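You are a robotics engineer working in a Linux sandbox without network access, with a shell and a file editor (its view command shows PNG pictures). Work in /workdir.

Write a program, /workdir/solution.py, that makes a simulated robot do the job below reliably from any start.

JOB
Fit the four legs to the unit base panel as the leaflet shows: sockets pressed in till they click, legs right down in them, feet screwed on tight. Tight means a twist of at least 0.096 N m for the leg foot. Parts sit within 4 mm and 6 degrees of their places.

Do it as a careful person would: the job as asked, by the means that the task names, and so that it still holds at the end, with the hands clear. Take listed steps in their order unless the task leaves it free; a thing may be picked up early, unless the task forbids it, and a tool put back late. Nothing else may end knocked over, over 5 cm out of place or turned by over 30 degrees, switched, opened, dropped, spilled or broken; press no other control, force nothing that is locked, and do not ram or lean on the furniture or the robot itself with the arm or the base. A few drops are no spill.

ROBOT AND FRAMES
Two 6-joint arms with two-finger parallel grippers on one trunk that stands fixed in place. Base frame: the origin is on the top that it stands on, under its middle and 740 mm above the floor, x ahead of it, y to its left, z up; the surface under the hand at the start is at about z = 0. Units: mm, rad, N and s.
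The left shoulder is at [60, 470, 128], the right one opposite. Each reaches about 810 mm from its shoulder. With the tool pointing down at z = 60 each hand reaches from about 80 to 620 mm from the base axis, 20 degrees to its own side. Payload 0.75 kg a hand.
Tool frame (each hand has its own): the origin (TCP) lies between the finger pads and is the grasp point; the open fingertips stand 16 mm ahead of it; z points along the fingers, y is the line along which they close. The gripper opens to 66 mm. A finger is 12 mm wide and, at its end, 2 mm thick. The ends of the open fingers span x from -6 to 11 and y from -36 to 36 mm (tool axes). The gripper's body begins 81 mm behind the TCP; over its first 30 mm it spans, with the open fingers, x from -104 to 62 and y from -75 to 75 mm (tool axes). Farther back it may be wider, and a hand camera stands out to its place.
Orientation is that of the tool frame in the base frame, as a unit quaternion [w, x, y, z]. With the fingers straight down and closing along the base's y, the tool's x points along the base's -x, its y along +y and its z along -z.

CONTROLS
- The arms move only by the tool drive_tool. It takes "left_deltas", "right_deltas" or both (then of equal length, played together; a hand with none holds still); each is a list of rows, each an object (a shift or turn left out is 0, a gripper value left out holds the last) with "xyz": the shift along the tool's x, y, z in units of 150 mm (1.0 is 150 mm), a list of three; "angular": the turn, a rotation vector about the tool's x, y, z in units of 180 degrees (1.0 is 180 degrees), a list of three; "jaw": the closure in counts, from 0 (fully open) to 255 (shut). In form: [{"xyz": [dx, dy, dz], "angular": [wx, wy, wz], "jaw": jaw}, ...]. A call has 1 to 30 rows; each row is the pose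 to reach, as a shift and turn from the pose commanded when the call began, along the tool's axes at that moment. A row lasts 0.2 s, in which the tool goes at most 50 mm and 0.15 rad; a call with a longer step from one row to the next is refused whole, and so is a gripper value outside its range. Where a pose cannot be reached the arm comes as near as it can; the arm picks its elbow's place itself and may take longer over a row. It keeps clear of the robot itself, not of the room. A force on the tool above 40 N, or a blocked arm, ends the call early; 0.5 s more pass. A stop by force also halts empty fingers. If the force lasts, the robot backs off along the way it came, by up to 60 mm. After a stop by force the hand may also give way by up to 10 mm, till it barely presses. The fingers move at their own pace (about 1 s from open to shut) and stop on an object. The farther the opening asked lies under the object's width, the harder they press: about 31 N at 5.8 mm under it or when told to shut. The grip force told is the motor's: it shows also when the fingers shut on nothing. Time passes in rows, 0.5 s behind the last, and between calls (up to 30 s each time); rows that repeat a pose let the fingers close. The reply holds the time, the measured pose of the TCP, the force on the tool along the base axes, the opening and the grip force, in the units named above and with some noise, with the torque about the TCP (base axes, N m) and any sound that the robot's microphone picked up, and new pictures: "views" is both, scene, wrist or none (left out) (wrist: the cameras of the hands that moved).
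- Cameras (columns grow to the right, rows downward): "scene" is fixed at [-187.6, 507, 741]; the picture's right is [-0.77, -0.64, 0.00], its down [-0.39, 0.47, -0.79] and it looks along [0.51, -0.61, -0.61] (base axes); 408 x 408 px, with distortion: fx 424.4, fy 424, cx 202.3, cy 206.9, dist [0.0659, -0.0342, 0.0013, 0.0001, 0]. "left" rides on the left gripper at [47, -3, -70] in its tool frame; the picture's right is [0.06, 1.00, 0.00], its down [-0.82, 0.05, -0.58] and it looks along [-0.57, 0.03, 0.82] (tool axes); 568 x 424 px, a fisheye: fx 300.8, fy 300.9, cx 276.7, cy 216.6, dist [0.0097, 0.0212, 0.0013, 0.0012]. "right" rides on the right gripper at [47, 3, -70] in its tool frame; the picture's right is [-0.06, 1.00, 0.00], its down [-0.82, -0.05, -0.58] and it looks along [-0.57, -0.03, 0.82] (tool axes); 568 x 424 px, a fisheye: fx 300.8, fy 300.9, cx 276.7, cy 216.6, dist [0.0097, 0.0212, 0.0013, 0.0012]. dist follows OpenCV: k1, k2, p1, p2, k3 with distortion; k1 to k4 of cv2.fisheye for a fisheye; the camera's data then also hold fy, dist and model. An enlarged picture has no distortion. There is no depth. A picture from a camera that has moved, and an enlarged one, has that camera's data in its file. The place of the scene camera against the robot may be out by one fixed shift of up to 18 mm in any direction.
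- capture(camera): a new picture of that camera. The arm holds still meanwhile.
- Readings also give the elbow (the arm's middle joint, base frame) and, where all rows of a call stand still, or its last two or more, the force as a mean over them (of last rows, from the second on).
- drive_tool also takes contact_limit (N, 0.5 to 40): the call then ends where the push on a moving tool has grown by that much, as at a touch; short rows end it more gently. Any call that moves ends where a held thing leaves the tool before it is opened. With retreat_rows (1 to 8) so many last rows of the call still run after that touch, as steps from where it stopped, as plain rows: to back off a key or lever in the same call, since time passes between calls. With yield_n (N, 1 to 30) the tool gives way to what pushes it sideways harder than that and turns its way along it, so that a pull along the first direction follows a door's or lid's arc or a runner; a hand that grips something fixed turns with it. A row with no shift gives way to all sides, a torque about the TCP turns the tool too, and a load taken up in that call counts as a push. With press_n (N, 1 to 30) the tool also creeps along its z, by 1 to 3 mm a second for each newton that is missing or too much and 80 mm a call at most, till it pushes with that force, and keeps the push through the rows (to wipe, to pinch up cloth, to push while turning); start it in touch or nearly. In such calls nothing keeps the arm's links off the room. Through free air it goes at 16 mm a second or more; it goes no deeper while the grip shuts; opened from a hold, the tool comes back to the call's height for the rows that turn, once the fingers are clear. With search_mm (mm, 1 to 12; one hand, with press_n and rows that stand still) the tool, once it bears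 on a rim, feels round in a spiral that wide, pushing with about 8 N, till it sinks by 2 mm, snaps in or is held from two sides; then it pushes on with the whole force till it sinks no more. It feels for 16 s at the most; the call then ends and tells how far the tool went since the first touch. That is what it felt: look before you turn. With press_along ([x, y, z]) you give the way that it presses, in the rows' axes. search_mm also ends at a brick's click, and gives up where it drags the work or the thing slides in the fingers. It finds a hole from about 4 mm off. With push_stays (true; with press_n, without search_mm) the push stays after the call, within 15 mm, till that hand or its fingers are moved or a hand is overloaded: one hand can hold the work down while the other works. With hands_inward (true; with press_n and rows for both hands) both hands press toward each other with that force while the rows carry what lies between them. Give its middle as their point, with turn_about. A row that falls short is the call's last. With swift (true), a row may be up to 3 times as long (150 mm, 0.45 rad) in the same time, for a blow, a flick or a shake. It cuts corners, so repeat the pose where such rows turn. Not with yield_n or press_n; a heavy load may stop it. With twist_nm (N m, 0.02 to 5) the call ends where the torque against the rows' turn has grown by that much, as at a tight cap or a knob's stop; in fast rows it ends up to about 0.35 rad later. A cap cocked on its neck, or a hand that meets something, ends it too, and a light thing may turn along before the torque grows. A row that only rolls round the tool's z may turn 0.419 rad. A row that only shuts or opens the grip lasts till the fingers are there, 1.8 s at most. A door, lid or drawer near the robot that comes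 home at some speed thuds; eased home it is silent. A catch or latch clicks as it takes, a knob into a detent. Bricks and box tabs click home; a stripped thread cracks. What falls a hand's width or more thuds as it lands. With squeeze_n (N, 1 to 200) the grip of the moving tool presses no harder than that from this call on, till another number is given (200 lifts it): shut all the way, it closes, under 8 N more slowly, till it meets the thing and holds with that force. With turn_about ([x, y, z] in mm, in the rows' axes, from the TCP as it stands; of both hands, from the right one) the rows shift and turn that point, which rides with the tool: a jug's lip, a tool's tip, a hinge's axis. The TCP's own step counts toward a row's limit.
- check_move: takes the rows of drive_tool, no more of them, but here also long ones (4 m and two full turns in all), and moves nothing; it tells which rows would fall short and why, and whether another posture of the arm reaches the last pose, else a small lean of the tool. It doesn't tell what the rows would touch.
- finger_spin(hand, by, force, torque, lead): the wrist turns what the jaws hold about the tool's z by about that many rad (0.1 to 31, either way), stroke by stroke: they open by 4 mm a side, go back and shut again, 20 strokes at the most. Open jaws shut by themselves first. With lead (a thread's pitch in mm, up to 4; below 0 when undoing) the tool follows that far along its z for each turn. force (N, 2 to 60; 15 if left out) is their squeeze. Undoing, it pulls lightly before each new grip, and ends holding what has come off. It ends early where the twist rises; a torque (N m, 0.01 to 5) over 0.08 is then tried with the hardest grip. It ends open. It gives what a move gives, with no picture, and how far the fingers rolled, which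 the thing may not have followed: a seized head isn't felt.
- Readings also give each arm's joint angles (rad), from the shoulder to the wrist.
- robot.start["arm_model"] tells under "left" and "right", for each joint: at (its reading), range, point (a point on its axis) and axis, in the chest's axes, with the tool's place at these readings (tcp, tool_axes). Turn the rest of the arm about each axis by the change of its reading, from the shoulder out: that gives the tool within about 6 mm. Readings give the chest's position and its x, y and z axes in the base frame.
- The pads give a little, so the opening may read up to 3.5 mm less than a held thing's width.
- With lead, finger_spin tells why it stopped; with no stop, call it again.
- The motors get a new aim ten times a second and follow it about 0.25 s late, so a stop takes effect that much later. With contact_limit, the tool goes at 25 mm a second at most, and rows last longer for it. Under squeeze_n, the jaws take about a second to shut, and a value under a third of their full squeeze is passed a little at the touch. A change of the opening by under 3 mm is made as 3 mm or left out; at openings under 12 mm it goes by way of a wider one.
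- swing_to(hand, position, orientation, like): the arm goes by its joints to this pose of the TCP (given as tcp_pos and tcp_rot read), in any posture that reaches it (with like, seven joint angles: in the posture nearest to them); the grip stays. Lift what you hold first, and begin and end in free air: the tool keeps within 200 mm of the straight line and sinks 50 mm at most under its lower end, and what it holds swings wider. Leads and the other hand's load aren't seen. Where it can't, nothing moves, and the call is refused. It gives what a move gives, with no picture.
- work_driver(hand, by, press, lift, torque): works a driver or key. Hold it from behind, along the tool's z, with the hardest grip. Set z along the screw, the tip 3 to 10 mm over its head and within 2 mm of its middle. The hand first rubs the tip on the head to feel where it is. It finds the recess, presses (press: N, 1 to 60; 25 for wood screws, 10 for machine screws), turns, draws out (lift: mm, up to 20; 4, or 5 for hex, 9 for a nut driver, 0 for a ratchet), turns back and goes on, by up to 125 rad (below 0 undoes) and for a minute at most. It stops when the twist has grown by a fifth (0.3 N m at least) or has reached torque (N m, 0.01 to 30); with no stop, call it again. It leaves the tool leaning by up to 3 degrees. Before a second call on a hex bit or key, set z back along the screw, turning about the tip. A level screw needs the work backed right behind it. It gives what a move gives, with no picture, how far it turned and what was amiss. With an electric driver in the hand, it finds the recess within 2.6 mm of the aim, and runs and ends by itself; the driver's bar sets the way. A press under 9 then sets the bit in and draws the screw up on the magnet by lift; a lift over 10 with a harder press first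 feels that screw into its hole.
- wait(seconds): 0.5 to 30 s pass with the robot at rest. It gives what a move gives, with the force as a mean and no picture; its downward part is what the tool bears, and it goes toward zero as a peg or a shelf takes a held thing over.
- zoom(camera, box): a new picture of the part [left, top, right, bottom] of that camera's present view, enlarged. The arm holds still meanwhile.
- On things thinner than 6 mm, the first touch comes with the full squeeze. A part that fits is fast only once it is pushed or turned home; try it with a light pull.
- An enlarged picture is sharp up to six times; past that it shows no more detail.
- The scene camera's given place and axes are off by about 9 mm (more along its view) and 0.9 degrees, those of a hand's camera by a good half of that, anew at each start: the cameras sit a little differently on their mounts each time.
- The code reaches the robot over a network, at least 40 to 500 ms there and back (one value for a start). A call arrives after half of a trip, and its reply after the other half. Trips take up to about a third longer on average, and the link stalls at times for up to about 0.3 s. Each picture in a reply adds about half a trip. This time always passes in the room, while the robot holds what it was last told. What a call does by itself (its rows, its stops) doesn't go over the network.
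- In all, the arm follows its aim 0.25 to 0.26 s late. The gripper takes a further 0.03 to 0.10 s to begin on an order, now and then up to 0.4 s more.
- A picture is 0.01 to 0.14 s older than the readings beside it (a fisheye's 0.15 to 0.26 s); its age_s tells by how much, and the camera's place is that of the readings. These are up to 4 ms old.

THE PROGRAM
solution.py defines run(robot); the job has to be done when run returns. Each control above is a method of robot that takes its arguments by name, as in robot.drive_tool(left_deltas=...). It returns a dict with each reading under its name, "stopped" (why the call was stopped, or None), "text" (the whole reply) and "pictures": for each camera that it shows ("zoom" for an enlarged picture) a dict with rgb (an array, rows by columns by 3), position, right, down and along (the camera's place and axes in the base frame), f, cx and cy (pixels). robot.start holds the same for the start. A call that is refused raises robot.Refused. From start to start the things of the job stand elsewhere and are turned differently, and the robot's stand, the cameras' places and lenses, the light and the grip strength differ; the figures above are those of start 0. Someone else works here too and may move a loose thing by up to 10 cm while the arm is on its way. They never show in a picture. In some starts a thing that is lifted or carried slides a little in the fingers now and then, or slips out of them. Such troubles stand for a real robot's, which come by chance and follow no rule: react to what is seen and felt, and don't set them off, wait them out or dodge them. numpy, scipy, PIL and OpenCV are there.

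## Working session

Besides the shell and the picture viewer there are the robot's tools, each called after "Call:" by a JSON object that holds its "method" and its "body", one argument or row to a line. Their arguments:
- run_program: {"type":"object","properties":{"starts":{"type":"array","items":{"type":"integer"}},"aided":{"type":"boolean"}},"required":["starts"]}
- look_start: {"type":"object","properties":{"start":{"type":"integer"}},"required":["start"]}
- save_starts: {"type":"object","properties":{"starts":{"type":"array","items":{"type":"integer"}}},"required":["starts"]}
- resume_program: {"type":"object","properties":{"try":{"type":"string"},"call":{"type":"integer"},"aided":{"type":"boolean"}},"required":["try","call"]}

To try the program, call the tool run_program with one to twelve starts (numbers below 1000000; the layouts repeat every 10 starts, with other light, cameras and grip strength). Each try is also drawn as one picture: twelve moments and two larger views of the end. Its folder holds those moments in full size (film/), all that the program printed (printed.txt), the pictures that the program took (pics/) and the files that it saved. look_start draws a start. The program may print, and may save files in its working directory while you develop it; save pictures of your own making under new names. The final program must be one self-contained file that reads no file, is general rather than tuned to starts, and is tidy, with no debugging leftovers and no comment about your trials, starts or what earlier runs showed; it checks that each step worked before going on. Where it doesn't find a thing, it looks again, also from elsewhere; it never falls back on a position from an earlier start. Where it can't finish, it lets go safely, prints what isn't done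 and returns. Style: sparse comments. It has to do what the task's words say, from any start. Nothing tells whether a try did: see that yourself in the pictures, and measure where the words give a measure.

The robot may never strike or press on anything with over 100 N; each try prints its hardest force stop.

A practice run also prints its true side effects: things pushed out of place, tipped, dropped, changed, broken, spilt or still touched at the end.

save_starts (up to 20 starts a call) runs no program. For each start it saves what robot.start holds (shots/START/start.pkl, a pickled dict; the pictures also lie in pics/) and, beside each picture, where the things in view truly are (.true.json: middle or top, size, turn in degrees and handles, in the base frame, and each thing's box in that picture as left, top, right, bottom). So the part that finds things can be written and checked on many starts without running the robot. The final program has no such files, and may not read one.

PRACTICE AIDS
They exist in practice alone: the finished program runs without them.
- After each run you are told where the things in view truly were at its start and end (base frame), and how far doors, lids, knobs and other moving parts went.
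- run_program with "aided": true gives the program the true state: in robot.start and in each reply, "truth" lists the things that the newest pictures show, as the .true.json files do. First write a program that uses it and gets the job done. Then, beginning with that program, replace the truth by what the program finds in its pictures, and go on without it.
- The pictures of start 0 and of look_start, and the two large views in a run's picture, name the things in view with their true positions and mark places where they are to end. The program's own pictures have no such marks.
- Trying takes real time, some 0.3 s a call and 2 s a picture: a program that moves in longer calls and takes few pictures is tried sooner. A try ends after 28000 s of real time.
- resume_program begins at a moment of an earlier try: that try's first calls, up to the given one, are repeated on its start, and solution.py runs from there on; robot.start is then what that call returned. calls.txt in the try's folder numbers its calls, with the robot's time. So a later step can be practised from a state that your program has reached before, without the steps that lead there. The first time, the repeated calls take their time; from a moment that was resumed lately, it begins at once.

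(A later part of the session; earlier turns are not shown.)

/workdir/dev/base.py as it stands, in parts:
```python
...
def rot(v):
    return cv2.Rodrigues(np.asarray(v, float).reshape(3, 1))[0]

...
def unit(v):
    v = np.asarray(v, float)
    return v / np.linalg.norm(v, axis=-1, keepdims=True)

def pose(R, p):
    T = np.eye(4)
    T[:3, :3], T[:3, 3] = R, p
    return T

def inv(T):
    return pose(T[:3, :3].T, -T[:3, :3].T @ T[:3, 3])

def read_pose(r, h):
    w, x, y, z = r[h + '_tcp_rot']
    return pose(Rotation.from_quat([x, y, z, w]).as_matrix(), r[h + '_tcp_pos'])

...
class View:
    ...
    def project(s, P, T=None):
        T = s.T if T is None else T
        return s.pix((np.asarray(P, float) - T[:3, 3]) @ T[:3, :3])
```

View /workdir/v/z.png

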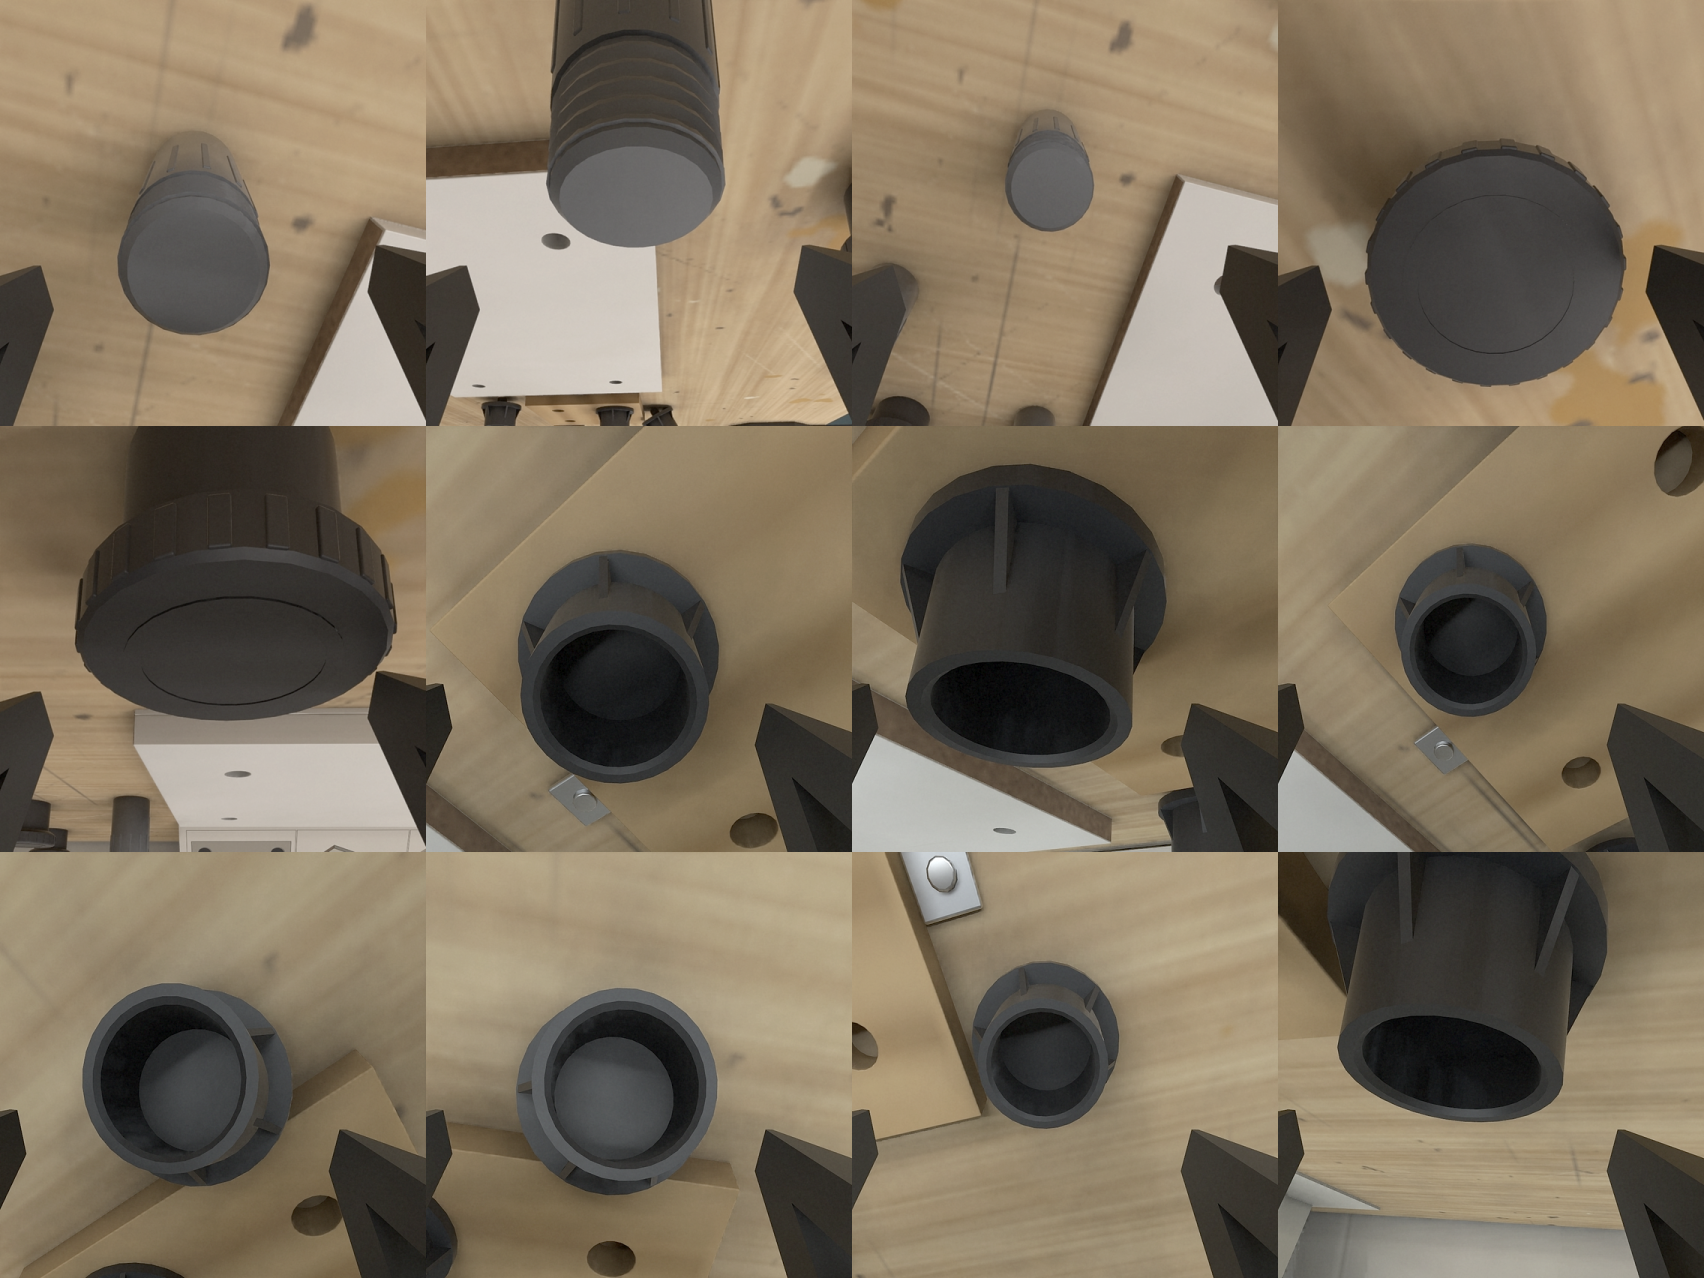

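View /workdir/v/j.png

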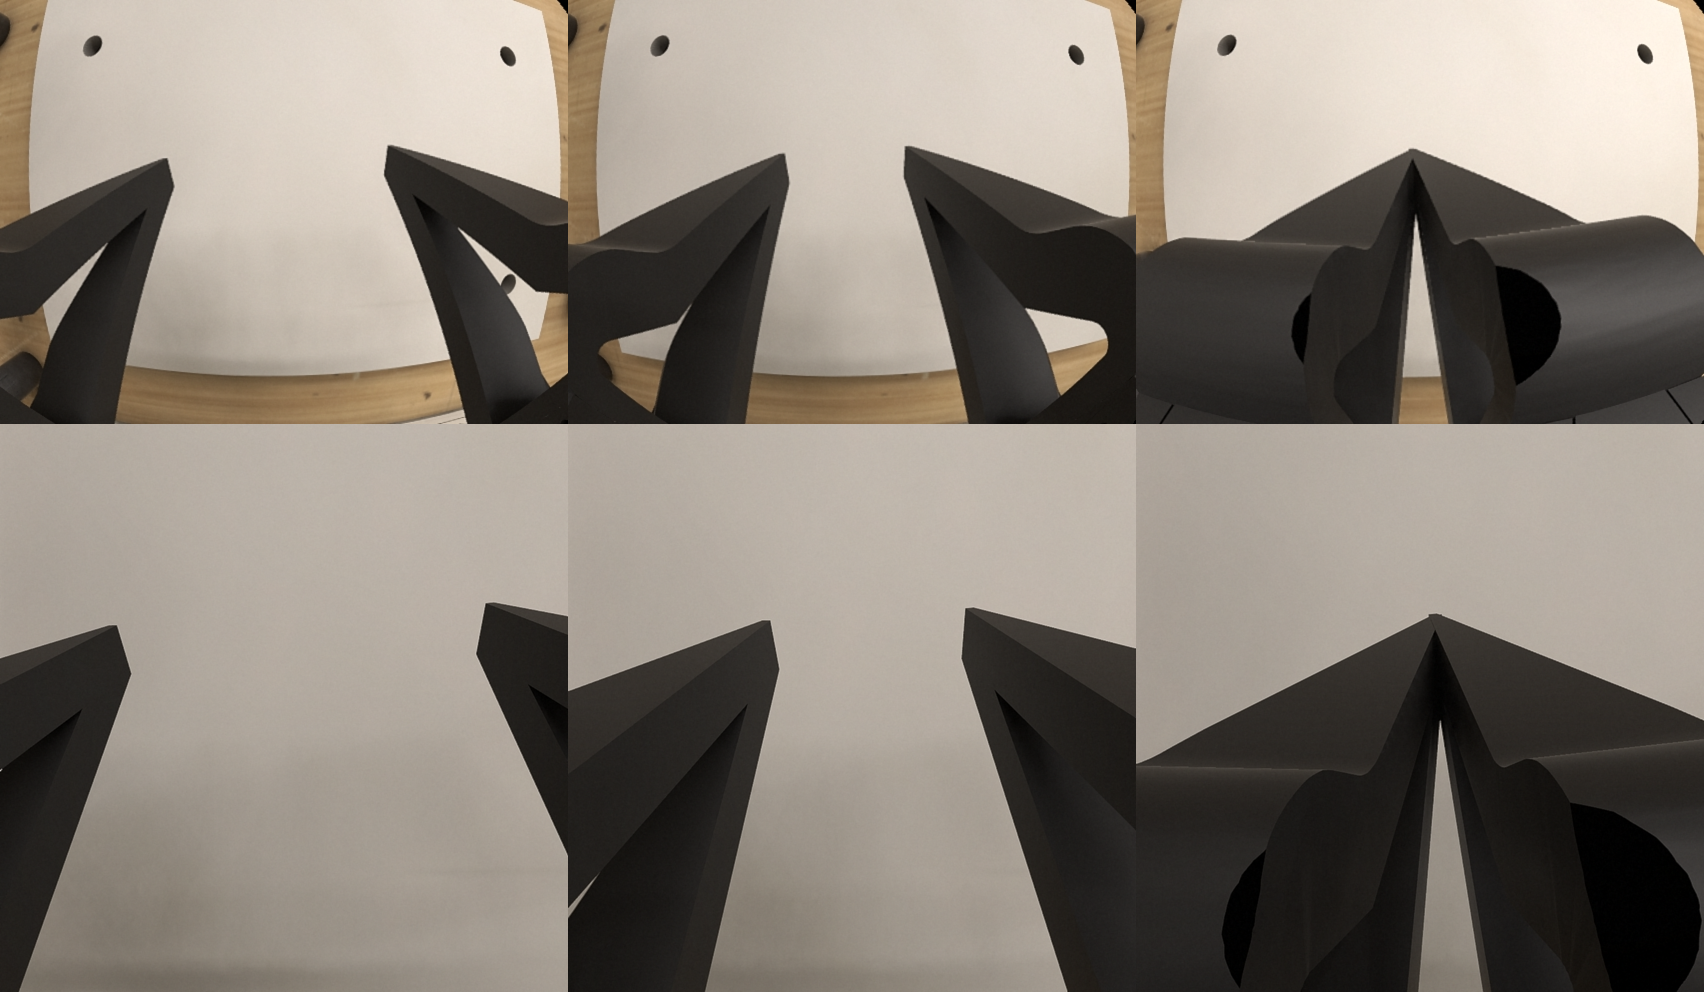

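```bash
cd /workdir/dev; cat > an5.py <<'EOF'
from base import *
from an3 import sample
import pickle
np.set_printoptions(suppress=True,linewidth=200,precision=2)
st,LOG=pickle.load(open('../runs/004_start0/log.pkl','rb'))
def rays(v,p):
    u=(np.asarray(p,float)-v.c)/[v.f,v.fy]
    return unit(np.r_[u,1])
Z=[l for l in LOG if l['tag']=='jawz' and l['h']=='right']
J=[l for l in LOG if l['tag']=='jaw' and l['h']=='right']
# corners by contour lines
out=[]
for l,j,jaw in zip(Z[:4],J,(0,60,120,180)):
    v=View(l['r']['pictures']['zoom']); g=cv2.GaussianBlur(v.rgb.astype(np.float32).mean(2),(0,0),.6)
    big=cv2.resize(g,None,fx=4,fy=4,interpolation=cv2.INTER_CUBIC)
    m=(big<(np.median(g[:100])+40)/2).astype(np.uint8)
    cs,_=cv2.findContours(m,cv2.RETR_EXTERNAL,cv2.CHAIN_APPROX_NONE)
    cs=sorted([c for c in cs if len(c)>500],key=lambda c:c[:,0,0].mean())
    print(jaw,j['r']['right_width'],v.f,v.c)
    for c in cs:
        a=(cv2.approxPolyDP(c,5,True)[:,0]+.5)/4-.5
        print('  ',a[(a[:,1]<567.9)].tolist())
    X=inv(read_pose(j['r'],'right'))@v.read
print(X)
for s in range(0,20,3):
    d=pickle.load(open(f'../shots/{s}/start.pkl','rb'))
    for h in('left','right'):
        v=View(d['pictures'][h]); X=inv(read_pose(d,h))@v.read
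        print(s,h,X[:3,3],X[:3,2],X[:3,0],v.f,v.c,d[h+'_width'])
EOF
python3 an5.py
```

```text
0 66.0 474.4 [298.8 298.6]
   [[115.625, 200.875], [107.125, 201.375], [-0.375, 233.875], [-0.375, 344.875], [1.125, 345.125], [-0.375, 346.625], [-0.375, 567.375], [19.375, 567.375], [130.625, 249.875]]
   [[77.125, 557.375], [83.875, 561.625], [82.625, 563.875], [84.875, 563.125], [85.375, 560.125], [90.375, 558.625], [91.375, 561.125], [96.375, 560.625], [97.875, 563.875], [100.125, 563.125], [106.625, 566.125], [110.125, 563.875], [113.625, 566.125], [119.625, 565.875], [120.125, 563.375], [121.875, 566.125], [124.625, 564.375], [125.625, 566.875], [202.875, 567.375], [205.125, 563.125], [204.125, 560.625], [208.375, 558.125], [204.375, 557.125], [202.875, 554.375], [201.375, 555.625], [201.375, 552.875], [195.375, 552.625], [191.125, 549.375], [186.875, 549.375], [185.375, 551.875], [184.875, 549.625], [179.875, 549.875], [173.625, 547.125], [169.875, 549.875], [164.875, 546.625], [165.625, 548.375], [162.125, 549.875], [154.875, 549.125], [149.125, 546.125], [137.875, 546.375], [134.375, 548.375], [131.625, 546.125], [128.875, 547.125], [126.125, 545.125], [124.125, 546.875], [121.125, 544.875], [114.125, 547.875], [110.375, 546.125], [108.625, 548.125], [100.875, 548.625], [95.625, 552.125], [92.625, 549.375], [90.125, 551.375], [88.875, 546.875], [87.625, 554.875], [85.625, 556.875], [85.375, 554.875], [80.375, 555.875], [85.625, 550.875], [85.125, 548.125], [77.375, 552.125], [80.375, 555.875]]
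   [[486.125, 178.875], [476.125, 230.375], [567.375, 429.625], [567.375, 192.125], [494.875, 178.375]]
60 50.0 474.4 [298.8 298.6]
   [[159.375, 198.375], [151.125, 198.875], [-0.375, 248.875], [-0.375, 401.125], [30.125, 374.875], [-0.375, 415.375], [-0.375, 567.375], [79.875, 567.375], [82.375, 559.375], [84.625, 564.125], [84.375, 561.125], [89.625, 559.125], [93.375, 562.125], [92.625, 564.125], [99.875, 563.125], [104.375, 565.625], [119.125, 565.125], [120.375, 561.625], [123.375, 565.375], [129.875, 567.375], [191.125, 567.375], [190.875, 564.375], [194.375, 567.375], [195.875, 561.125], [197.875, 564.625], [199.625, 563.125], [197.875, 560.625], [201.125, 556.375], [198.625, 555.125], [195.375, 556.125], [194.375, 558.625], [193.125, 557.625], [193.375, 554.125], [197.125, 552.625], [195.125, 552.625], [194.625, 550.125], [191.375, 551.625], [189.125, 548.875], [186.125, 552.625], [186.625, 549.625], [184.375, 548.125], [182.625, 550.125], [181.875, 546.125], [175.875, 547.875], [170.875, 546.875], [171.625, 544.375], [162.375, 547.625], [155.625, 545.125], [148.375, 546.125], [146.625, 544.375], [143.125, 547.125], [142.125, 545.375], [138.625, 546.625], [132.625, 544.375], [123.125, 544.625], [118.875, 547.375], [113.875, 545.875], [112.875, 550.625], [110.125, 546.625], [108.125, 549.375], [104.375, 549.625], [102.625, 547.625], [101.625, 551.125], [100.125, 549.375], [89.875, 549.125], [91.375, 553.125], [88.125, 552.375], [87.375, 549.625], [84.875, 552.125], [171.625, 248.125]]
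   [[440.875, 181.375], [439.125, 184.125], [433.375, 232.875], [561.625, 567.375], [567.375, 567.375], [567.375, 206.625], [448.375, 180.875]]
120 35.0 474.4 [298.8 298.6]
   [[201.375, 196.375], [192.375, 196.625], [-0.375, 266.625], [-0.375, 483.375], [24.125, 457.125], [-0.375, 491.875], [-0.375, 567.375], [137.625, 567.375], [138.375, 563.625], [139.375, 566.125], [143.375, 564.875], [144.375, 559.875], [146.125, 561.625], [145.875, 565.625], [148.125, 562.875], [152.125, 565.375], [153.875, 562.875], [158.125, 565.125], [159.125, 561.625], [160.625, 563.125], [159.375, 567.375], [173.875, 567.375], [174.625, 564.875], [176.375, 566.375], [182.125, 565.625], [176.375, 563.375], [167.625, 565.125], [174.375, 558.625], [180.375, 561.625], [183.375, 558.625], [185.125, 552.375], [182.125, 553.125], [180.375, 556.875], [177.375, 556.875], [175.375, 550.125], [171.375, 549.875], [169.625, 553.375], [165.375, 550.375], [163.375, 553.125], [161.125, 549.875], [158.375, 552.875], [154.875, 549.875], [156.875, 547.375], [144.125, 546.875], [141.625, 554.625], [140.875, 553.125], [210.625, 245.375]]
   [[397.875, 183.875], [393.375, 234.625], [498.875, 567.375], [567.375, 567.375], [567.375, 224.125], [405.875, 183.375]]
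180 19.0 474.4 [298.8 298.6]
   [[245.875, 193.875], [236.125, 194.375], [-0.375, 291.375], [-0.375, 535.625], [47.875, 513.375], [20.375, 567.375], [199.625, 567.375], [252.125, 243.875]]
   [[352.125, 186.875], [351.125, 237.875], [432.625, 567.375], [567.375, 567.375], [567.375, 248.125], [361.875, 186.375]]
[[ -0.06  -0.82  -0.57  46.21]
 [  1.    -0.05  -0.03   3.48]
 [ -0.    -0.58   0.82 -70.16]
 [  0.     0.     0.     1.  ]]
0 left [ 48.35  -1.95 -70.02] [-0.57  0.03  0.82] [ 0.06  1.   -0.  ] 300.8 [276.7 216.6] 66.0
0 right [ 46.62   3.88 -69.75] [-0.57 -0.03  0.82] [-0.06  1.   -0.  ] 300.8 [276.7 216.6] 66.0
3 left [ 47.19  -1.85 -69.64] [-0.57  0.03  0.82] [0.06 1.   0.  ] 300.8 [276.7 216.6] 65.9
3 right [ 45.71   2.75 -69.43] [-0.57 -0.03  0.82] [-0.06  1.   -0.  ] 300.8 [276.7 216.6] 65.9
6 left [ 46.14  -2.94 -70.05] [-0.57  0.04  0.82] [ 0.06  1.   -0.  ] 300.8 [276.7 216.6] 66.1
6 right [ 47.72   1.76 -69.52] [-0.57 -0.03  0.82] [-0.06  1.   -0.  ] 300.8 [276.7 216.6] 66.1
9 left [ 47.5   -1.69 -69.73] [-0.57  0.03  0.82] [0.06 1.   0.  ] 300.8 [276.7 216.6] 65.9
9 right [ 46.01   2.97 -69.74] [-0.57 -0.03  0.82] [-0.06  1.   -0.  ] 300.8 [276.7 216.6] 65.9
12 left [ 46.71  -3.37 -69.64] [-0.57  0.03  0.82] [ 0.06  1.   -0.  ] 300.8 [276.7 216.6] 65.9
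12 right [ 47.92   2.06 -69.62] [-0.58 -0.04  0.82] [-0.06  1.   -0.  ] 300.8 [276.7 216.6] 65.9
15 left [ 46.96  -2.06 -69.93] [-0.57  0.03  0.82] [ 0.06  1.   -0.  ] 300.8 [276.7 216.6] 65.9
15 right [ 46.45   2.36 -69.85] [-0.57 -0.03  0.82] [-0.06  1.   -0.  ] 300.8 [276.7 216.6] 65.9
18 left [ 48.26  -3.1  -70.02] [-0.57  0.03  0.82] [0.06 1.   0.  ] 300.8 [276.7 216.6] 66.0
18 right [ 47.52   3.92 -69.73] [-0.57 -0.03  0.82] [-0.06  1.    0.  ] 300.8 [276.7 216.6] 66.0
```

```bash
cd /workdir/dev; cat > an6.py <<'EOF'
from base import *
from an3 import sample
import pickle
np.set_printoptions(suppress=True,linewidth=200,precision=2)
st,out=pickle.load(open('cal0.pkl','rb'))
for l,v,T,d in out[:8]:
    M=read_pose(l['r'],'right'); X=inv(M)@v.read
    print(X[:3,3], v.read[:3,3]-M[:3,3]-M[:3,:3]@[47,3,-70], np.array2string(X[:3,2],precision=4))
st,LOG=pickle.load(open('../runs/004_start0/log.pkl','rb'))
Z=[l for l in LOG if l['tag']=='jawz' and l['h']=='right']
v=View(Z[0]['r']['pictures']['zoom'])
X=inv(read_pose(st,'right'))@View(st['pictures']['right']).read
obs={66.:dict(A=[(115.6,200.9),(486.1,178.9)],B=[(130.6,249.9),(476.1,230.4)],C=[(107.1,201.4),(494.9,178.4)],U=[(-.4,233.9),(567.4,192.1)],L=[(19.4,567.4),(567.4,429.6)]),
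50.47:dict(A=[(159.4,198.4),(440.4,181.4)],B=[(171.6,248.1),(433.4,232.9)],C=[(151.1,198.9),(448.4,180.9)],U=[(-.4,248.9),(567.4,206.6)],L=[(79.9,567.4),(561.6,567.4)]),
34.94:dict(A=[(201.4,196.4),(397.9,183.9)],B=[(210.6,245.4),(393.4,234.6)],C=[(192.4,196.6),(405.9,183.4)],U=[(-.4,266.6),(567.4,224.1)],L=[(137.6,567.4),(498.9,567.4)]),
19.41:dict(A=[(245.9,193.9),(352.1,186.9)],B=[(252.1,243.9),(351.1,237.9)],C=[(236.1,194.4),(361.9,186.4)],U=[(-.4,291.4),(567.4,248.1)],L=[(199.6,567.4),(432.6,567.4)])}
def f(x):
    T=X@pose(rot(x[:3]*.01),x[3:6]); R=[]
    A=np.array([x[6],x[7],x[8]]);B=np.array([x[9],x[7],x[10]]);C=A+[0,x[11],0]
    U=C+[x[12],x[13],-20];L=B+[x[14],x[15],-40]
    for w,o in obs.items():
        for i,s in enumerate((-1,1)):
            pr=lambda P:v.project((P+[0,w/2,0])*[1,s,1],T)
            for k,P in zip('ABC',(A,B,C)): R+=list(pr(P)-o[k][i])
            for k,P,Q in(('U',C,U),('L',B,L)):
                a,b=pr(P),pr(Q); t=unit(b-a); d=o[k][i]-a; R.append(t[0]*d[1]-t[1]*d[0])
    return np.r_[R,x[:3]*.3,x[3:6]*.01,(x[8]-16)*3,(x[6]+x[9])*3,x[15]*3]
r=least_squares(f,[0]*6+[6,0,16,-6,16,2,2,8,-3,0]); print(r.x,np.abs(r.fun).max(),r.fun.std())
EOF
python3 an6.py
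```

```text
[ 46.39   3.84 -69.81] [ 0.69  0.7  -0.38] [-0.5731 -0.0345  0.8188]
[ 46.87   4.2  -69.48] [ 0.63  1.09 -0.38] [-0.5734 -0.0344  0.8186]
[ 46.65   3.74 -69.88] [ 0.4   0.68 -0.25] [-0.5755 -0.035   0.817 ]
[ 46.3    2.67 -70.04] [0.6  0.48 0.02] [-0.5739 -0.0357  0.8182]
[ 46.01   3.55 -69.38] [ 0.72  0.98 -0.42] [-0.574 -0.036  0.818]
[ 46.14   3.11 -69.44] [ 0.74  0.62 -0.37] [-0.5746 -0.036   0.8176]
[ 46.24   3.33 -69.67] [ 0.51  0.71 -0.17] [-0.5738 -0.0343  0.8182]
[ 46.5    2.73 -69.28] [ 0.61  0.46 -0.5 ] [-0.5738 -0.0369  0.8181]
[ -2.8    0.64   0.29  -2.02   1.66   8.57   5.21   0.11  16.    -5.21  16.18   1.51   4.74   8.34 -11.43   3.15] 9.441859676878845 1.3336374886109064
```

```bash
cd /workdir/dev; cat >> an6.py <<'EOF'
print(r.fun[:64].reshape(8,8))
EOF
python3 an6.py | tail -8; python3 - <<'EOF'
from base import *
import pickle
st,LOG=pickle.load(open('../runs/004_start0/log.pkl','rb'))
Z=[l['r']['pictures']['zoom']['rgb'][...,::-1] for l in LOG if l['tag']=='jawz']
J=[l['r']['pictures']['right']['rgb'][...,::-1] for l in LOG if l['tag']=='jaw' and l['h']=='right']
a=np.vstack([np.hstack([J[1],J[3]]),np.hstack([Z[1],Z[3]])])
cv2.imwrite('../v/j.png',np.clip((a/255.)**0.5*300,0,255).astype(np.uint8))
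EOF
```

```text
[[ 0.48  0.11  1.28  0.07  0.75  0.1   0.25 -1.  ]
 [-0.92  0.17 -0.8   0.22 -1.09  0.15  0.22  0.07]
 [-0.89  0.09 -0.2  -0.35 -0.87  0.08 -0.2  -1.31]
 [ 0.63  0.29  0.87  0.03  1.21  0.28  0.56  1.95]
 [-0.24 -0.45  0.53  0.11  0.43 -0.16  0.51  1.85]
 [-0.79  0.4   0.05  0.63 -0.26  0.39 -0.01 -1.86]
 [-1.87 -0.5  -1.05 -0.64 -0.44 -0.5   0.    1.61]
 [ 1.32 -0.    1.72 -0.38  0.01 -0.01  0.1  -1.47]]
```

View /workdir/v/j.png

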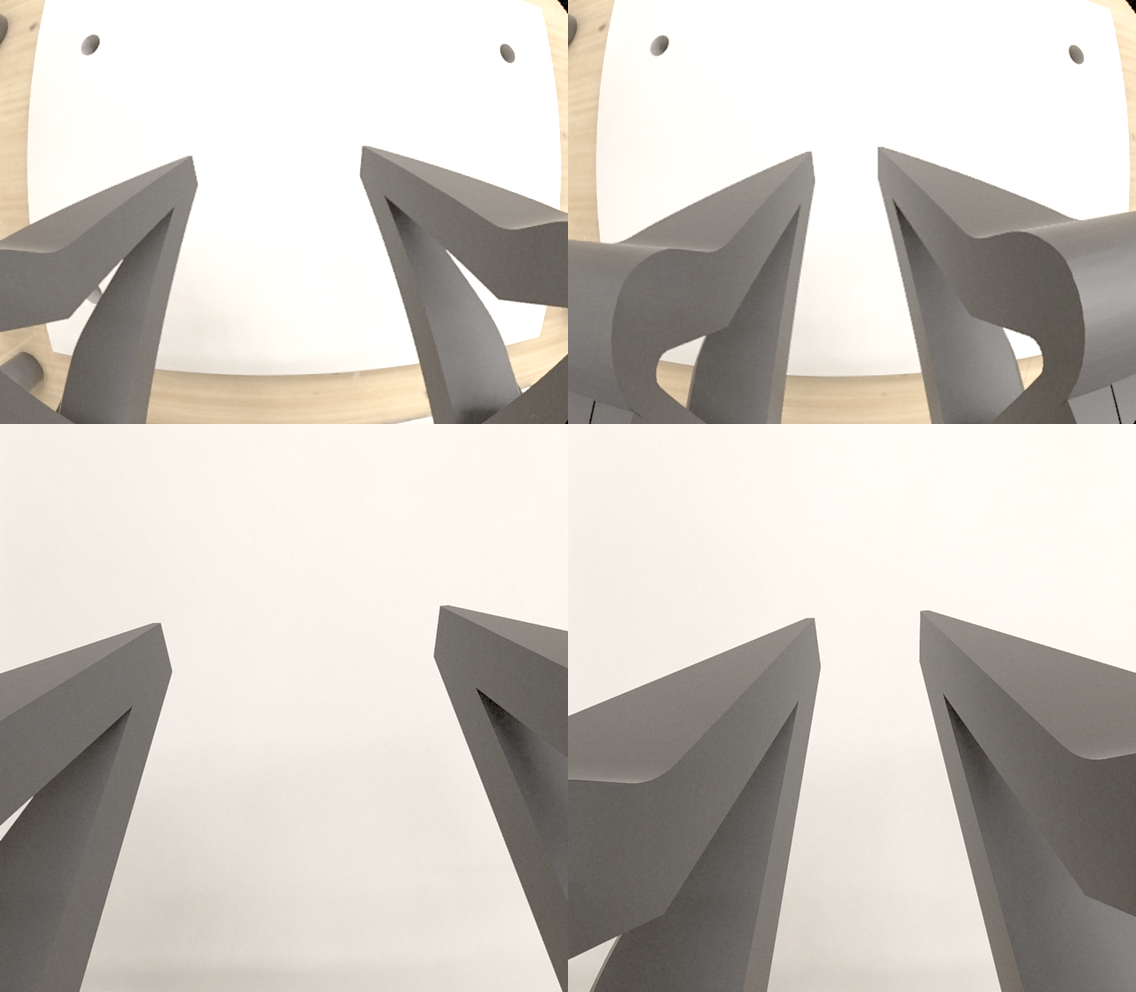

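```bash
mkdir -p /workdir/src; cd /workdir/src; cat > 10_geom.py <<'EOF'
"""Fits four sockets, legs and feet to the unit base panel. Units: mm, rad, N."""
import itertools
import math

import cv2
import numpy as np
from scipy.optimize import least_squares
from scipy.spatial.transform import Rotation

X, Y, Z = np.eye(3)
DEG = math.pi / 180


class Trouble(Exception):
    pass


# ---------------------------------------------------------------- geometry

def unit(v):
    v = np.asarray(v, float)
    return v / (np.linalg.norm(v, axis=-1, keepdims=True) + 1e-12)


def norm(v):
    return float(np.linalg.norm(v))


def angle(a, b):
    return math.atan2(norm(np.cross(a, b)), float(np.dot(a, b)))


def rot(v):
    return cv2.Rodrigues(np.array(v, float).reshape(3, 1))[0]


def rotvec(R):
    return Rotation.from_matrix(R).as_rotvec()


def pose(R=np.eye(3), p=(0, 0, 0)):
    T = np.eye(4)
    T[:3, :3], T[:3, 3] = R, p
    return T


def inv(T):
    return pose(T[:3, :3].T, -T[:3, :3].T @ T[:3, 3])


def apply(T, P):
    return np.asarray(P, float) @ T[:3, :3].T + T[:3, 3]


def shifted(T, d):
    return pose(T[:3, :3], T[:3, 3] + d)


def turned(T, w, about):
    R = rot(w)
    return pose(R @ T[:3, :3], about + R @ (T[:3, 3] - about))


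def exp6(x):
    return pose(rot(x[3:6]), x[:3])


def log6(T):
    return np.r_[T[:3, 3], rotvec(T[:3, :3])]


def gap6(goal, T):
    return np.r_[goal[:3, 3] - T[:3, 3], rotvec(goal[:3, :3] @ T[:3, :3].T)]


def swing(a, b):
    """Smallest rotation vector that takes direction a to direction b."""
    return unit(np.cross(a, b)) * angle(a, b)


def frame(z, y, p=(0, 0, 0)):
    z = unit(z)
    x = unit(np.cross(y, z))
    return pose(np.c_[x, np.cross(z, x), z], p)


def level(yaw):
    return np.array([math.cos(yaw), math.sin(yaw), 0.0])


def ring(n):
    a = np.arange(n) * 2 * math.pi / n
    return np.c_[np.cos(a), np.sin(a), np.zeros(n)]


def line(a, b, n):
    return np.linspace(np.asarray(a, float), np.asarray(b, float), n)

EOF
cat > 20_shapes.py <<'EOF'

# ---------------------------------------------------------------- shapes

class Shape:
    """A part as a stack of cylinders (radius, from z, to z); z is up once fitted."""

    def __init__(self, name, stack, grip_z, grip_width):
        self.name, self.stack = name, np.array(stack, float)
        self.grip_z, self.grip_width = grip_z, grip_width
        self.low, self.high = self.stack[:, 1].min(), self.stack[:, 2].max()
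        self.middle = Z * (self.low + self.high) / 2
        self.rims = np.array([np.vstack([ring(20) * r + Z * a, ring(20) * r + Z * b]) for r, a, b in stack])

    def hit(self, eye, P):
        d = P - eye
        dz = np.where(abs(d[:, 2]) < 1e-6, 1e-6, d[:, 2])
        nearest = -(d[:, :2] @ eye[:2]) / (np.sum(d[:, :2] ** 2, 1) + 1e-9)
        hit = np.zeros(len(P), bool)
        for r, a, b in self.stack:
            ta, tb = (a - eye[2]) / dz, (b - eye[2]) / dz
            t = np.clip(nearest, np.minimum(ta, tb), np.maximum(ta, tb))
            hit |= (t > 0) & (np.linalg.norm(eye[:2] + t[:, None] * d[:, :2], axis=1) < r)
        return hit

    def distance(self, P):
        rho = np.hypot(P[..., 0], P[..., 1])
        return np.min([np.hypot(np.maximum(rho - r, 0), np.maximum(np.maximum(a - P[..., 2], P[..., 2] - b), 0))
                       + np.minimum(np.maximum(rho - r, np.maximum(a - P[..., 2], P[..., 2] - b)), 0)
                       for r, a, b in self.stack], 0)

    def outline(self, eye):
        """Silhouette points seen from eye, with their outward directions."""
        u = ring(90)
        P, D = [], []
        away, heading = math.hypot(eye[0], eye[1]), math.atan2(eye[1], eye[0])
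        for r, a, b in self.stack:
            P += [u * r + Z * a, u * r + Z * b]
            D += [np.cross(Z, u)] * 2
            n = int((b - a) / 2.5)
            if away > r and n > 1:
                for side in (-1, 1):
                    p = r * level(heading + side * math.acos(r / away))
                    P.append(line(p + Z * (a + 1), p + Z * (b - 1), n))
                    D.append(np.tile(Z, (n, 1)))
        P, D = np.vstack(P), np.vstack(D)
        N = unit(np.cross(D, P - eye))
        front, back = self.hit(eye, P + 0.12 * N), self.hit(eye, P - 0.12 * N)
        keep = front != back
        return P[keep], (N * np.where(back, 1, -1)[:, None])[keep]


SOCKET = Shape('socket', [(7, -12, 0), (27.85, 0, 4), (20.9, 4, 32)], 22, 42)
LEG = Shape('leg', [(15.5, 0, 1.5), (16.9, 1.5, 78), (16.4, 78, 94), (14.4, 94, 96)], 82, 34)
FOOT = Shape('foot', [(20, 0, 30), (27.9, 30, 39.5), (26.5, 39.5, 41)], 35, 56)

# The panel's frame lies in the middle of its upper face.
PANEL_HALF, PANEL_THICK, HOLE_RADIUS = np.array([132.0, 190.0, 0.0]), 18.0, 7.15
HOLES = np.array([(a * 80.0, b * 140.0, 0.0) for a in (-1, 1) for b in (-1, 1)])


def panel_outline(eye, holes=HOLES):
    P, D, N = [], [], []
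    for out in (X, -X, Y, -Y):
        mid, along = out * PANEL_HALF, np.cross(Z, out)
        # The long sides are white like the face, so a side in view ends at its lower edge.
        if out[0] and (eye - mid) @ out > 0:
            mid = mid - Z * PANEL_THICK
        half = abs(along @ PANEL_HALF) - 3
        P.append(line(mid - along * half, mid + along * half, int(half / 2)))
        D.append(np.tile(along, (len(P[-1]), 1)))
        N.append(np.tile(out, (len(P[-1]), 1)))
    for hole in holes:
        P.append(hole + ring(24) * HOLE_RADIUS)
        D.append(np.cross(Z, ring(24)))
        N.append(-ring(24))
    P, D, N = np.vstack(P), np.vstack(D), np.vstack(N)
    across = unit(np.cross(D, P - eye))
    return P, across * np.sign(np.sum(across * N, 1))[:, None]


# Corners of a finger in the tool frame, y counted from its pad.
TIP_NEAR, TIP_FAR, TIP_BACK = np.array([(5.2, 0.1, 16), (-5.2, 0.1, 16.2), (5.2, 1.6, 16)])
EDGE_NEAR, EDGE_FAR = np.array([(4.74, 8.34, -20), (-5.7, 1.6, -20)])
FINGER = np.array([TIP_NEAR, TIP_FAR, TIP_BACK, TIP_FAR + 1.5 * Y, TIP_FAR + 4.2 * EDGE_FAR,
                   TIP_BACK + 3 * EDGE_NEAR, TIP_NEAR + 3 * EDGE_NEAR * (1, 0.1, 1), (-25, 36, -68)])
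KNUCKLE = np.array([(x, y, z) for x, z in ((17, -30), (27, -42), (31, -55), (31, -66), (-25, -66)) for y in (2, 45)])


def both_fingers(P, opening):
    return [(P + Y * opening / 2) * (1, side, 1) for side in (-1, 1)]


def finger_outline(eye, opening):
    P, N = [], []
    for a, b, out in ((TIP_NEAR, TIP_FAR, Z), (TIP_BACK, TIP_BACK + EDGE_NEAR, X), (TIP_FAR, TIP_FAR + 1.5 * EDGE_FAR, -X)):
        for points in both_fingers(line(a, b, 24)[2:-2], opening):
            n = unit(np.cross(points[-1] - points[0], points - eye))
            inside = np.array([0, np.sign(points[0, 1]) * (opening / 2 + 3), 6])
            P.append(points)
            N.append(n * np.sign(np.sum(n * (points - inside), 1))[:, None])
    return np.vstack(P), np.vstack(N)

EOF
sed -i 's/for a, b, out in ((TIP_NEAR, TIP_FAR, Z), (TIP_BACK, TIP_BACK + EDGE_NEAR, X), (TIP_FAR, TIP_FAR + 1.5 \* EDGE_FAR, -X)):/for a, b in ((TIP_NEAR, TIP_FAR), (TIP_BACK, TIP_BACK + EDGE_NEAR), (TIP_FAR, TIP_FAR + 1.5 * EDGE_FAR)):/' 20_shapes.py
cat > 30_vision.py <<'EOF'

# ---------------------------------------------------------------- pictures

def sample(img, p):
    flat = np.asarray(p, np.float32).reshape(-1, 2)
    rows = np.pad(flat, ((0, -len(flat) % 512), (0, 0))).reshape(-1, 512, 2)
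    out = cv2.remap(img, rows, None, cv2.INTER_LINEAR, borderMode=cv2.BORDER_REPLICATE)
    return out.reshape(-1)[:len(flat)].reshape(np.shape(p)[:-1])


def picture_pose(pic):
    axes = np.array([pic['right'], pic['down'], pic['along']], float).T
    return pose(Rotation.from_matrix(axes).as_matrix(), pic['position'])


class View:
    def __init__(self, pic, T):
        self.T = T
        self.focal, self.centre = np.array([pic['f'], pic.get('fy', pic['f'])]), np.array([pic['cx'], pic['cy']])
        self.model, self.dist = pic.get('model'), pic.get('dist')
        self.rgb = cv2.GaussianBlur(pic['rgb'].astype(np.float32), (0, 0), 0.8)
        self.size = np.array(self.rgb.shape[1::-1])
        self.red = np.ascontiguousarray(self.rgb[..., 0])
        self.hidden = np.zeros(self.red.shape, np.uint8)

    def pix(self, P):
        x, y, z = P[..., 0], P[..., 1], P[..., 2]
        k = self.dist
        if self.model == 'fisheye':
            r = np.hypot(x, y) + 1e-9
            t = np.minimum(np.arctan2(r, z), 1.5)
            s = t * t
            g = t * (1 + s * (k[0] + s * (k[1] + s * (k[2] + s * k[3])))) / r
        else:
            g = 1 / np.maximum(z, 1.0)
            if self.model == 'radial':
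                s = np.minimum((x * x + y * y) * g * g, 1.5)
                g = g * (1 + s * (k[0] + s * k[1]))
        return np.stack([x * g, y * g], -1) * self.focal + self.centre

    def project(self, P):
        return self.pix((P - self.T[:3, 3]) @ self.T[:3, :3])

    def paint(self, mask, P, value=1):
        """Fills the silhouette of the convex body with corners P."""
        if self.model == 'fisheye' and len(P) <= 12:
            for trio in itertools.combinations(P, 3):
                edge = np.vstack([line(a, b, 8) for a, b in zip(trio, trio[1:] + trio[:1])])
                cv2.fillPoly(mask, [np.round(self.project(edge)).astype(np.int32)], value)
        else:
            hull = cv2.convexHull(np.round(np.clip(self.project(P), -8000, 8000) * 4).astype(np.int32))
            cv2.fillConvexPoly(mask, hull, value, shift=2)

    def hide_fingers(self, tool, opening):
        for P in both_fingers(FINGER, opening) + both_fingers(KNUCKLE, opening):
            self.paint(self.hidden, apply(tool, P))
        grow = 2 * int(self.focal[0] / 100) + 1
        self.hidden = cv2.dilate(self.hidden, np.ones((grow, grow), np.uint8))

    def sees(self, p, hidden=None):
        inside = np.all((p > 2) & (p < self.size - 3), -1)
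        return inside & (sample(self.hidden if hidden is None else hidden, p) == 0)

    def whiteness(self, wood):
        return self.rgb[..., 2] - self.red * np.float32(wood[2] / wood[0])

    def wood(self):
        """The table's colour: that of the warm, bright pixels."""
        c = self.rgb[::4, ::4].reshape(-1, 3)
        c = c[c[:, 0] > 0.55 * np.percentile(c[:, 0], 90)]
        warmth = np.log((c[:, 0] + 4) / (c[:, 2] + 4))
        return np.median(c[warmth > np.percentile(warmth, 95) - 0.25], 0)


def find_edges(view, img, hidden, P, N, reach):
    """For outline points P (base frame), the nearest place where img rises along N."""
    p = view.project(P)
    n = view.project(P + 0.1 * N) - p
    scale = np.linalg.norm(n, axis=1) * 10
    n = unit(n)
    span = np.maximum(reach * scale, 1.5)
    s = np.arange(-math.ceil(min(span.max(), 60)) - 2, math.ceil(min(span.max(), 60)) + 2.1, 0.5)
    profile = sample(img, p[:, None] + s[:, None] * n[:, None])
    rise, s = profile[:, 4:] - profile[:, :-4], s[2:-2]
    peak = np.zeros(rise.shape, bool)
    peak[:, 1:-1] = (rise[:, 1:-1] >= rise[:, :-2]) & (rise[:, 1:-1] > rise[:, 2:])
    merit = np.where(peak & (abs(s) <= span[:, None]), rise * (1 - 0.5 * (s / span[:, None]) ** 2), 0)
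    i, k = np.arange(len(p)), np.clip(merit.argmax(1), 1, len(s) - 2)
    a, b, c = rise[i, k - 1], rise[i, k], rise[i, k + 1]
    q = p + n * (s[k] + 0.25 * (a - c) / np.minimum(a - 2 * b + c, -1e-3))[:, None]
    seen = view.sees(p, hidden) & view.sees(q, hidden)
    return q, n, scale, seen, seen & (merit[i, k] > 3) & (b > 5)


class Fit:
    """Moves a body from the pose T0 until its outline lies on the edges of the pictures.

    looks: (view, image that is brighter outside the body, mask of what is hidden).
    slack: how far the pose may be off, along and about the axes of T0.
    """

    def __init__(self, outline, looks, T0, slack, reaches, start=None):
        prior = np.diag(1 / np.asarray(slack, float) ** 2)
        T = T0 if start is None else start
        self.info, self.count, self.support = prior * 0, 0, 0.0
        for reach in reaches:
            found, total = [], 0
            for view, img, hidden in looks:
                P, N = outline(apply(inv(T), view.T[:3, 3]))
                q, n, scale, seen, ok = find_edges(view, img, hidden, apply(T, P), N @ T[:3, :3].T, reach)
                found.append((view, P[ok], q[ok], n[ok], scale[ok]))
                total += seen.sum()
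            scale = np.concatenate([f[4] for f in found])
            if len(scale) < 8:
                self.count, self.support = 0, 0.0
                break
            for _ in range(4):
                miss, J = map(np.concatenate, zip(*[self.linearise(T, *f) for f in found]))
                noise = np.maximum(reach / 6, np.hypot(0.12, 0.25 / scale))
                weight = 0.25 / (noise ** 2 + miss ** 2) ** 2 * noise ** 2
                self.info = (J.T * weight) @ J
                step = np.linalg.solve(self.info + prior, J.T @ (weight * miss) - prior @ log6(inv(T0) @ T))
                T = T @ exp6(step)
            self.count = int(np.sum(abs(miss) < np.maximum(0.5, 0.8 / scale)))
            self.support = self.count / max(total, 1)
        self.T, self.cov = T, np.linalg.inv(self.info + prior)

    @staticmethod
    def linearise(T, view, P, q, n, scale):
        W = apply(T, P)
        p = view.project(W)
        G = np.stack([np.sum((view.project(W + 0.1 * T[:3, i]) - p) * n, 1) for i in range(3)], 1) * 10 / scale[:, None]
        return np.sum((q - p) * n, 1) / scale, np.c_[G, np.cross(P, G)]

EOF
cat > /workdir/dev/lib.py <<'EOF'
import glob,pickle,json,sys,time
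for _f in sorted(glob.glob('/workdir/src/[0-8]*.py')): exec(compile(open(_f).read(),_f,'exec'))
np.set_printoptions(suppress=True,linewidth=220,precision=2)
def rp(r,h):
    w,x,y,z=r[h+'_tcp_rot']; return pose(Rotation.from_quat([x,y,z,w]).as_matrix(),r[h+'_tcp_pos'])
def gam(im,g=.7): return np.ascontiguousarray(np.clip((im[...,::-1]/255.)**g*255,0,255).astype(np.uint8))
def dots(im,p,col=(0,0,255),r=1):
    for a in p:
        if abs(a).max()<5000: cv2.circle(im,(int(round(a[0]*16)),int(round(a[1]*16))),int(r*16),col,-1,cv2.LINE_AA,4)
def sheet(ims,n,path='/workdir/v/z.png',f=1):
    h=max(i.shape[0] for i in ims);w=max(i.shape[1] for i in ims)
    ims=[np.pad(i,((0,h-i.shape[0]),(0,w-i.shape[1]),(0,0))) for i in ims]
    ims+=[ims[0]*0]*(-len(ims)%n)
    cv2.imwrite(path,cv2.resize(np.vstack([np.hstack(ims[i:i+n]) for i in range(0,len(ims),n)]),None,fx=f,fy=f,interpolation=cv2.INTER_AREA))
EOF
cd /workdir/dev; cat > an7.py <<'EOF'
from lib import *
out=[];ims=[]
for s in range(20):
    d=pickle.load(open(f'../shots/{s}/start.pkl','rb'))
    for h in('left','right'):
        pic=d['pictures'][h]; Xn=inv(rp(d,h))@picture_pose(pic); Xn[:3,3]=[47,-3 if h=='left' else 3,-70]
        v=View(pic,Xn)
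        best=None
        for dx in(-6,0,6):
          for dz in(-7,0,7):
            F=Fit(lambda e:finger_outline(e,66),[(v,v.red,v.hidden)],pose(),[6,6,6,.01,.01,.01],(8,5,3,1.5,.8),start=pose(p=(dx,0,dz)))
            if best is None or F.count>best.count: best=F
        F=best
        x=log6(F.T); print(s,h,F.count,'%.2f'%F.support,x[:3],np.degrees(x[3:]),np.degrees(np.sqrt(np.diag(F.cov))[3:]))
        if F.support>.8: out.append(x)
        if s in(1,2,8):
            v.T=inv(F.T)@Xn; v.hide_fingers(pose(),66)
            im=gam(pic['rgb']); im[v.hidden>0,1]+=40; dots(im,v.project(finger_outline(v.T[:3,3],66)[0])); ims.append(im)
out=np.array(out)*[1,1,1,57.3,57.3,57.3]; print(out.mean(0),out.std(0))
sheet(ims,3,f=.8)
EOF
python3 an7.py | tail -22
```

```text
9 right 120 1.00 [ 3.16 -2.67  0.25] [ 0.22  0.54 -0.22] [0.28 0.38 0.19]
10 left 102 0.87 [ 3.34 -1.37  4.46] [ 0.13  0.34 -0.14] [0.31 0.42 0.22]
10 right 120 1.00 [-0.96  3.02  7.66] [ 0.16  0.57 -0.15] [0.33 0.48 0.24]
11 left 120 1.00 [ 5.16 -2.96 -5.99] [0.14 0.63 0.  ] [0.32 0.44 0.22]
11 right 120 1.00 [ 6.05 -2.14 -1.2 ] [0.05 0.64 0.1 ] [0.3  0.42 0.2 ]
12 left 114 0.95 [2.88 2.12 1.58] [ 0.3   0.46 -0.25] [0.35 0.49 0.23]
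12 right 120 1.00 [ 0.75 -0.32  5.12] [0.07 0.53 0.01] [0.29 0.42 0.21]
13 left 98 0.82 [0.93 1.36 1.06] [-0.1   0.39  0.26] [0.31 0.45 0.23]
13 right 118 0.98 [-1.52  0.04  3.62] [ 0.33  0.43 -0.29] [0.32 0.47 0.24]
14 left 115 0.96 [-0.5  -7.41  7.03] [ 0.53  0.46 -0.25] [0.33 0.46 0.22]
14 right 104 0.90 [3.52 1.24 0.3 ] [ 0.17  0.47 -0.28] [0.34 0.48 0.24]
15 left 120 1.00 [ 6.55 -7.63 -3.04] [0.19 0.49 0.19] [0.31 0.42 0.2 ]
15 right 120 1.00 [ 2.12 -2.2  -2.97] [-0.49  0.59  0.63] [0.31 0.42 0.22]
16 left 112 0.93 [ 8.82 -0.49 -5.  ] [-0.    0.44 -0.06] [0.36 0.48 0.23]
16 right 120 1.00 [ 1.08 -0.9  -3.63] [ 0.27  0.55 -0.09] [0.29 0.39 0.21]
17 left 100 0.83 [-1.37  0.86 12.58] [ 0.02  0.39 -0.22] [0.35 0.48 0.29]
17 right 114 0.96 [ 6.86 -0.22 -6.1 ] [0.07 0.54 0.2 ] [0.32 0.45 0.21]
18 left 102 0.85 [ 7.53 -4.42 -7.68] [ 0.12  0.39 -0.28] [0.37 0.47 0.27]
18 right 105 0.88 [3.18 2.56 4.55] [ 0.03  0.63 -0.04] [0.35 0.45 0.22]
19 left 106 0.90 [ 3.56  3.42 -4.51] [ 0.09  0.51 -0.07] [0.34 0.46 0.25]
19 right 119 0.99 [ 4.69 -2.24  1.92] [-0.21  0.53  0.36] [0.32 0.44 0.21]
[ 2.63 -1.07  0.89  0.08  0.49 -0.03] [3.69 2.93 5.82 0.19 0.09 0.23]
```

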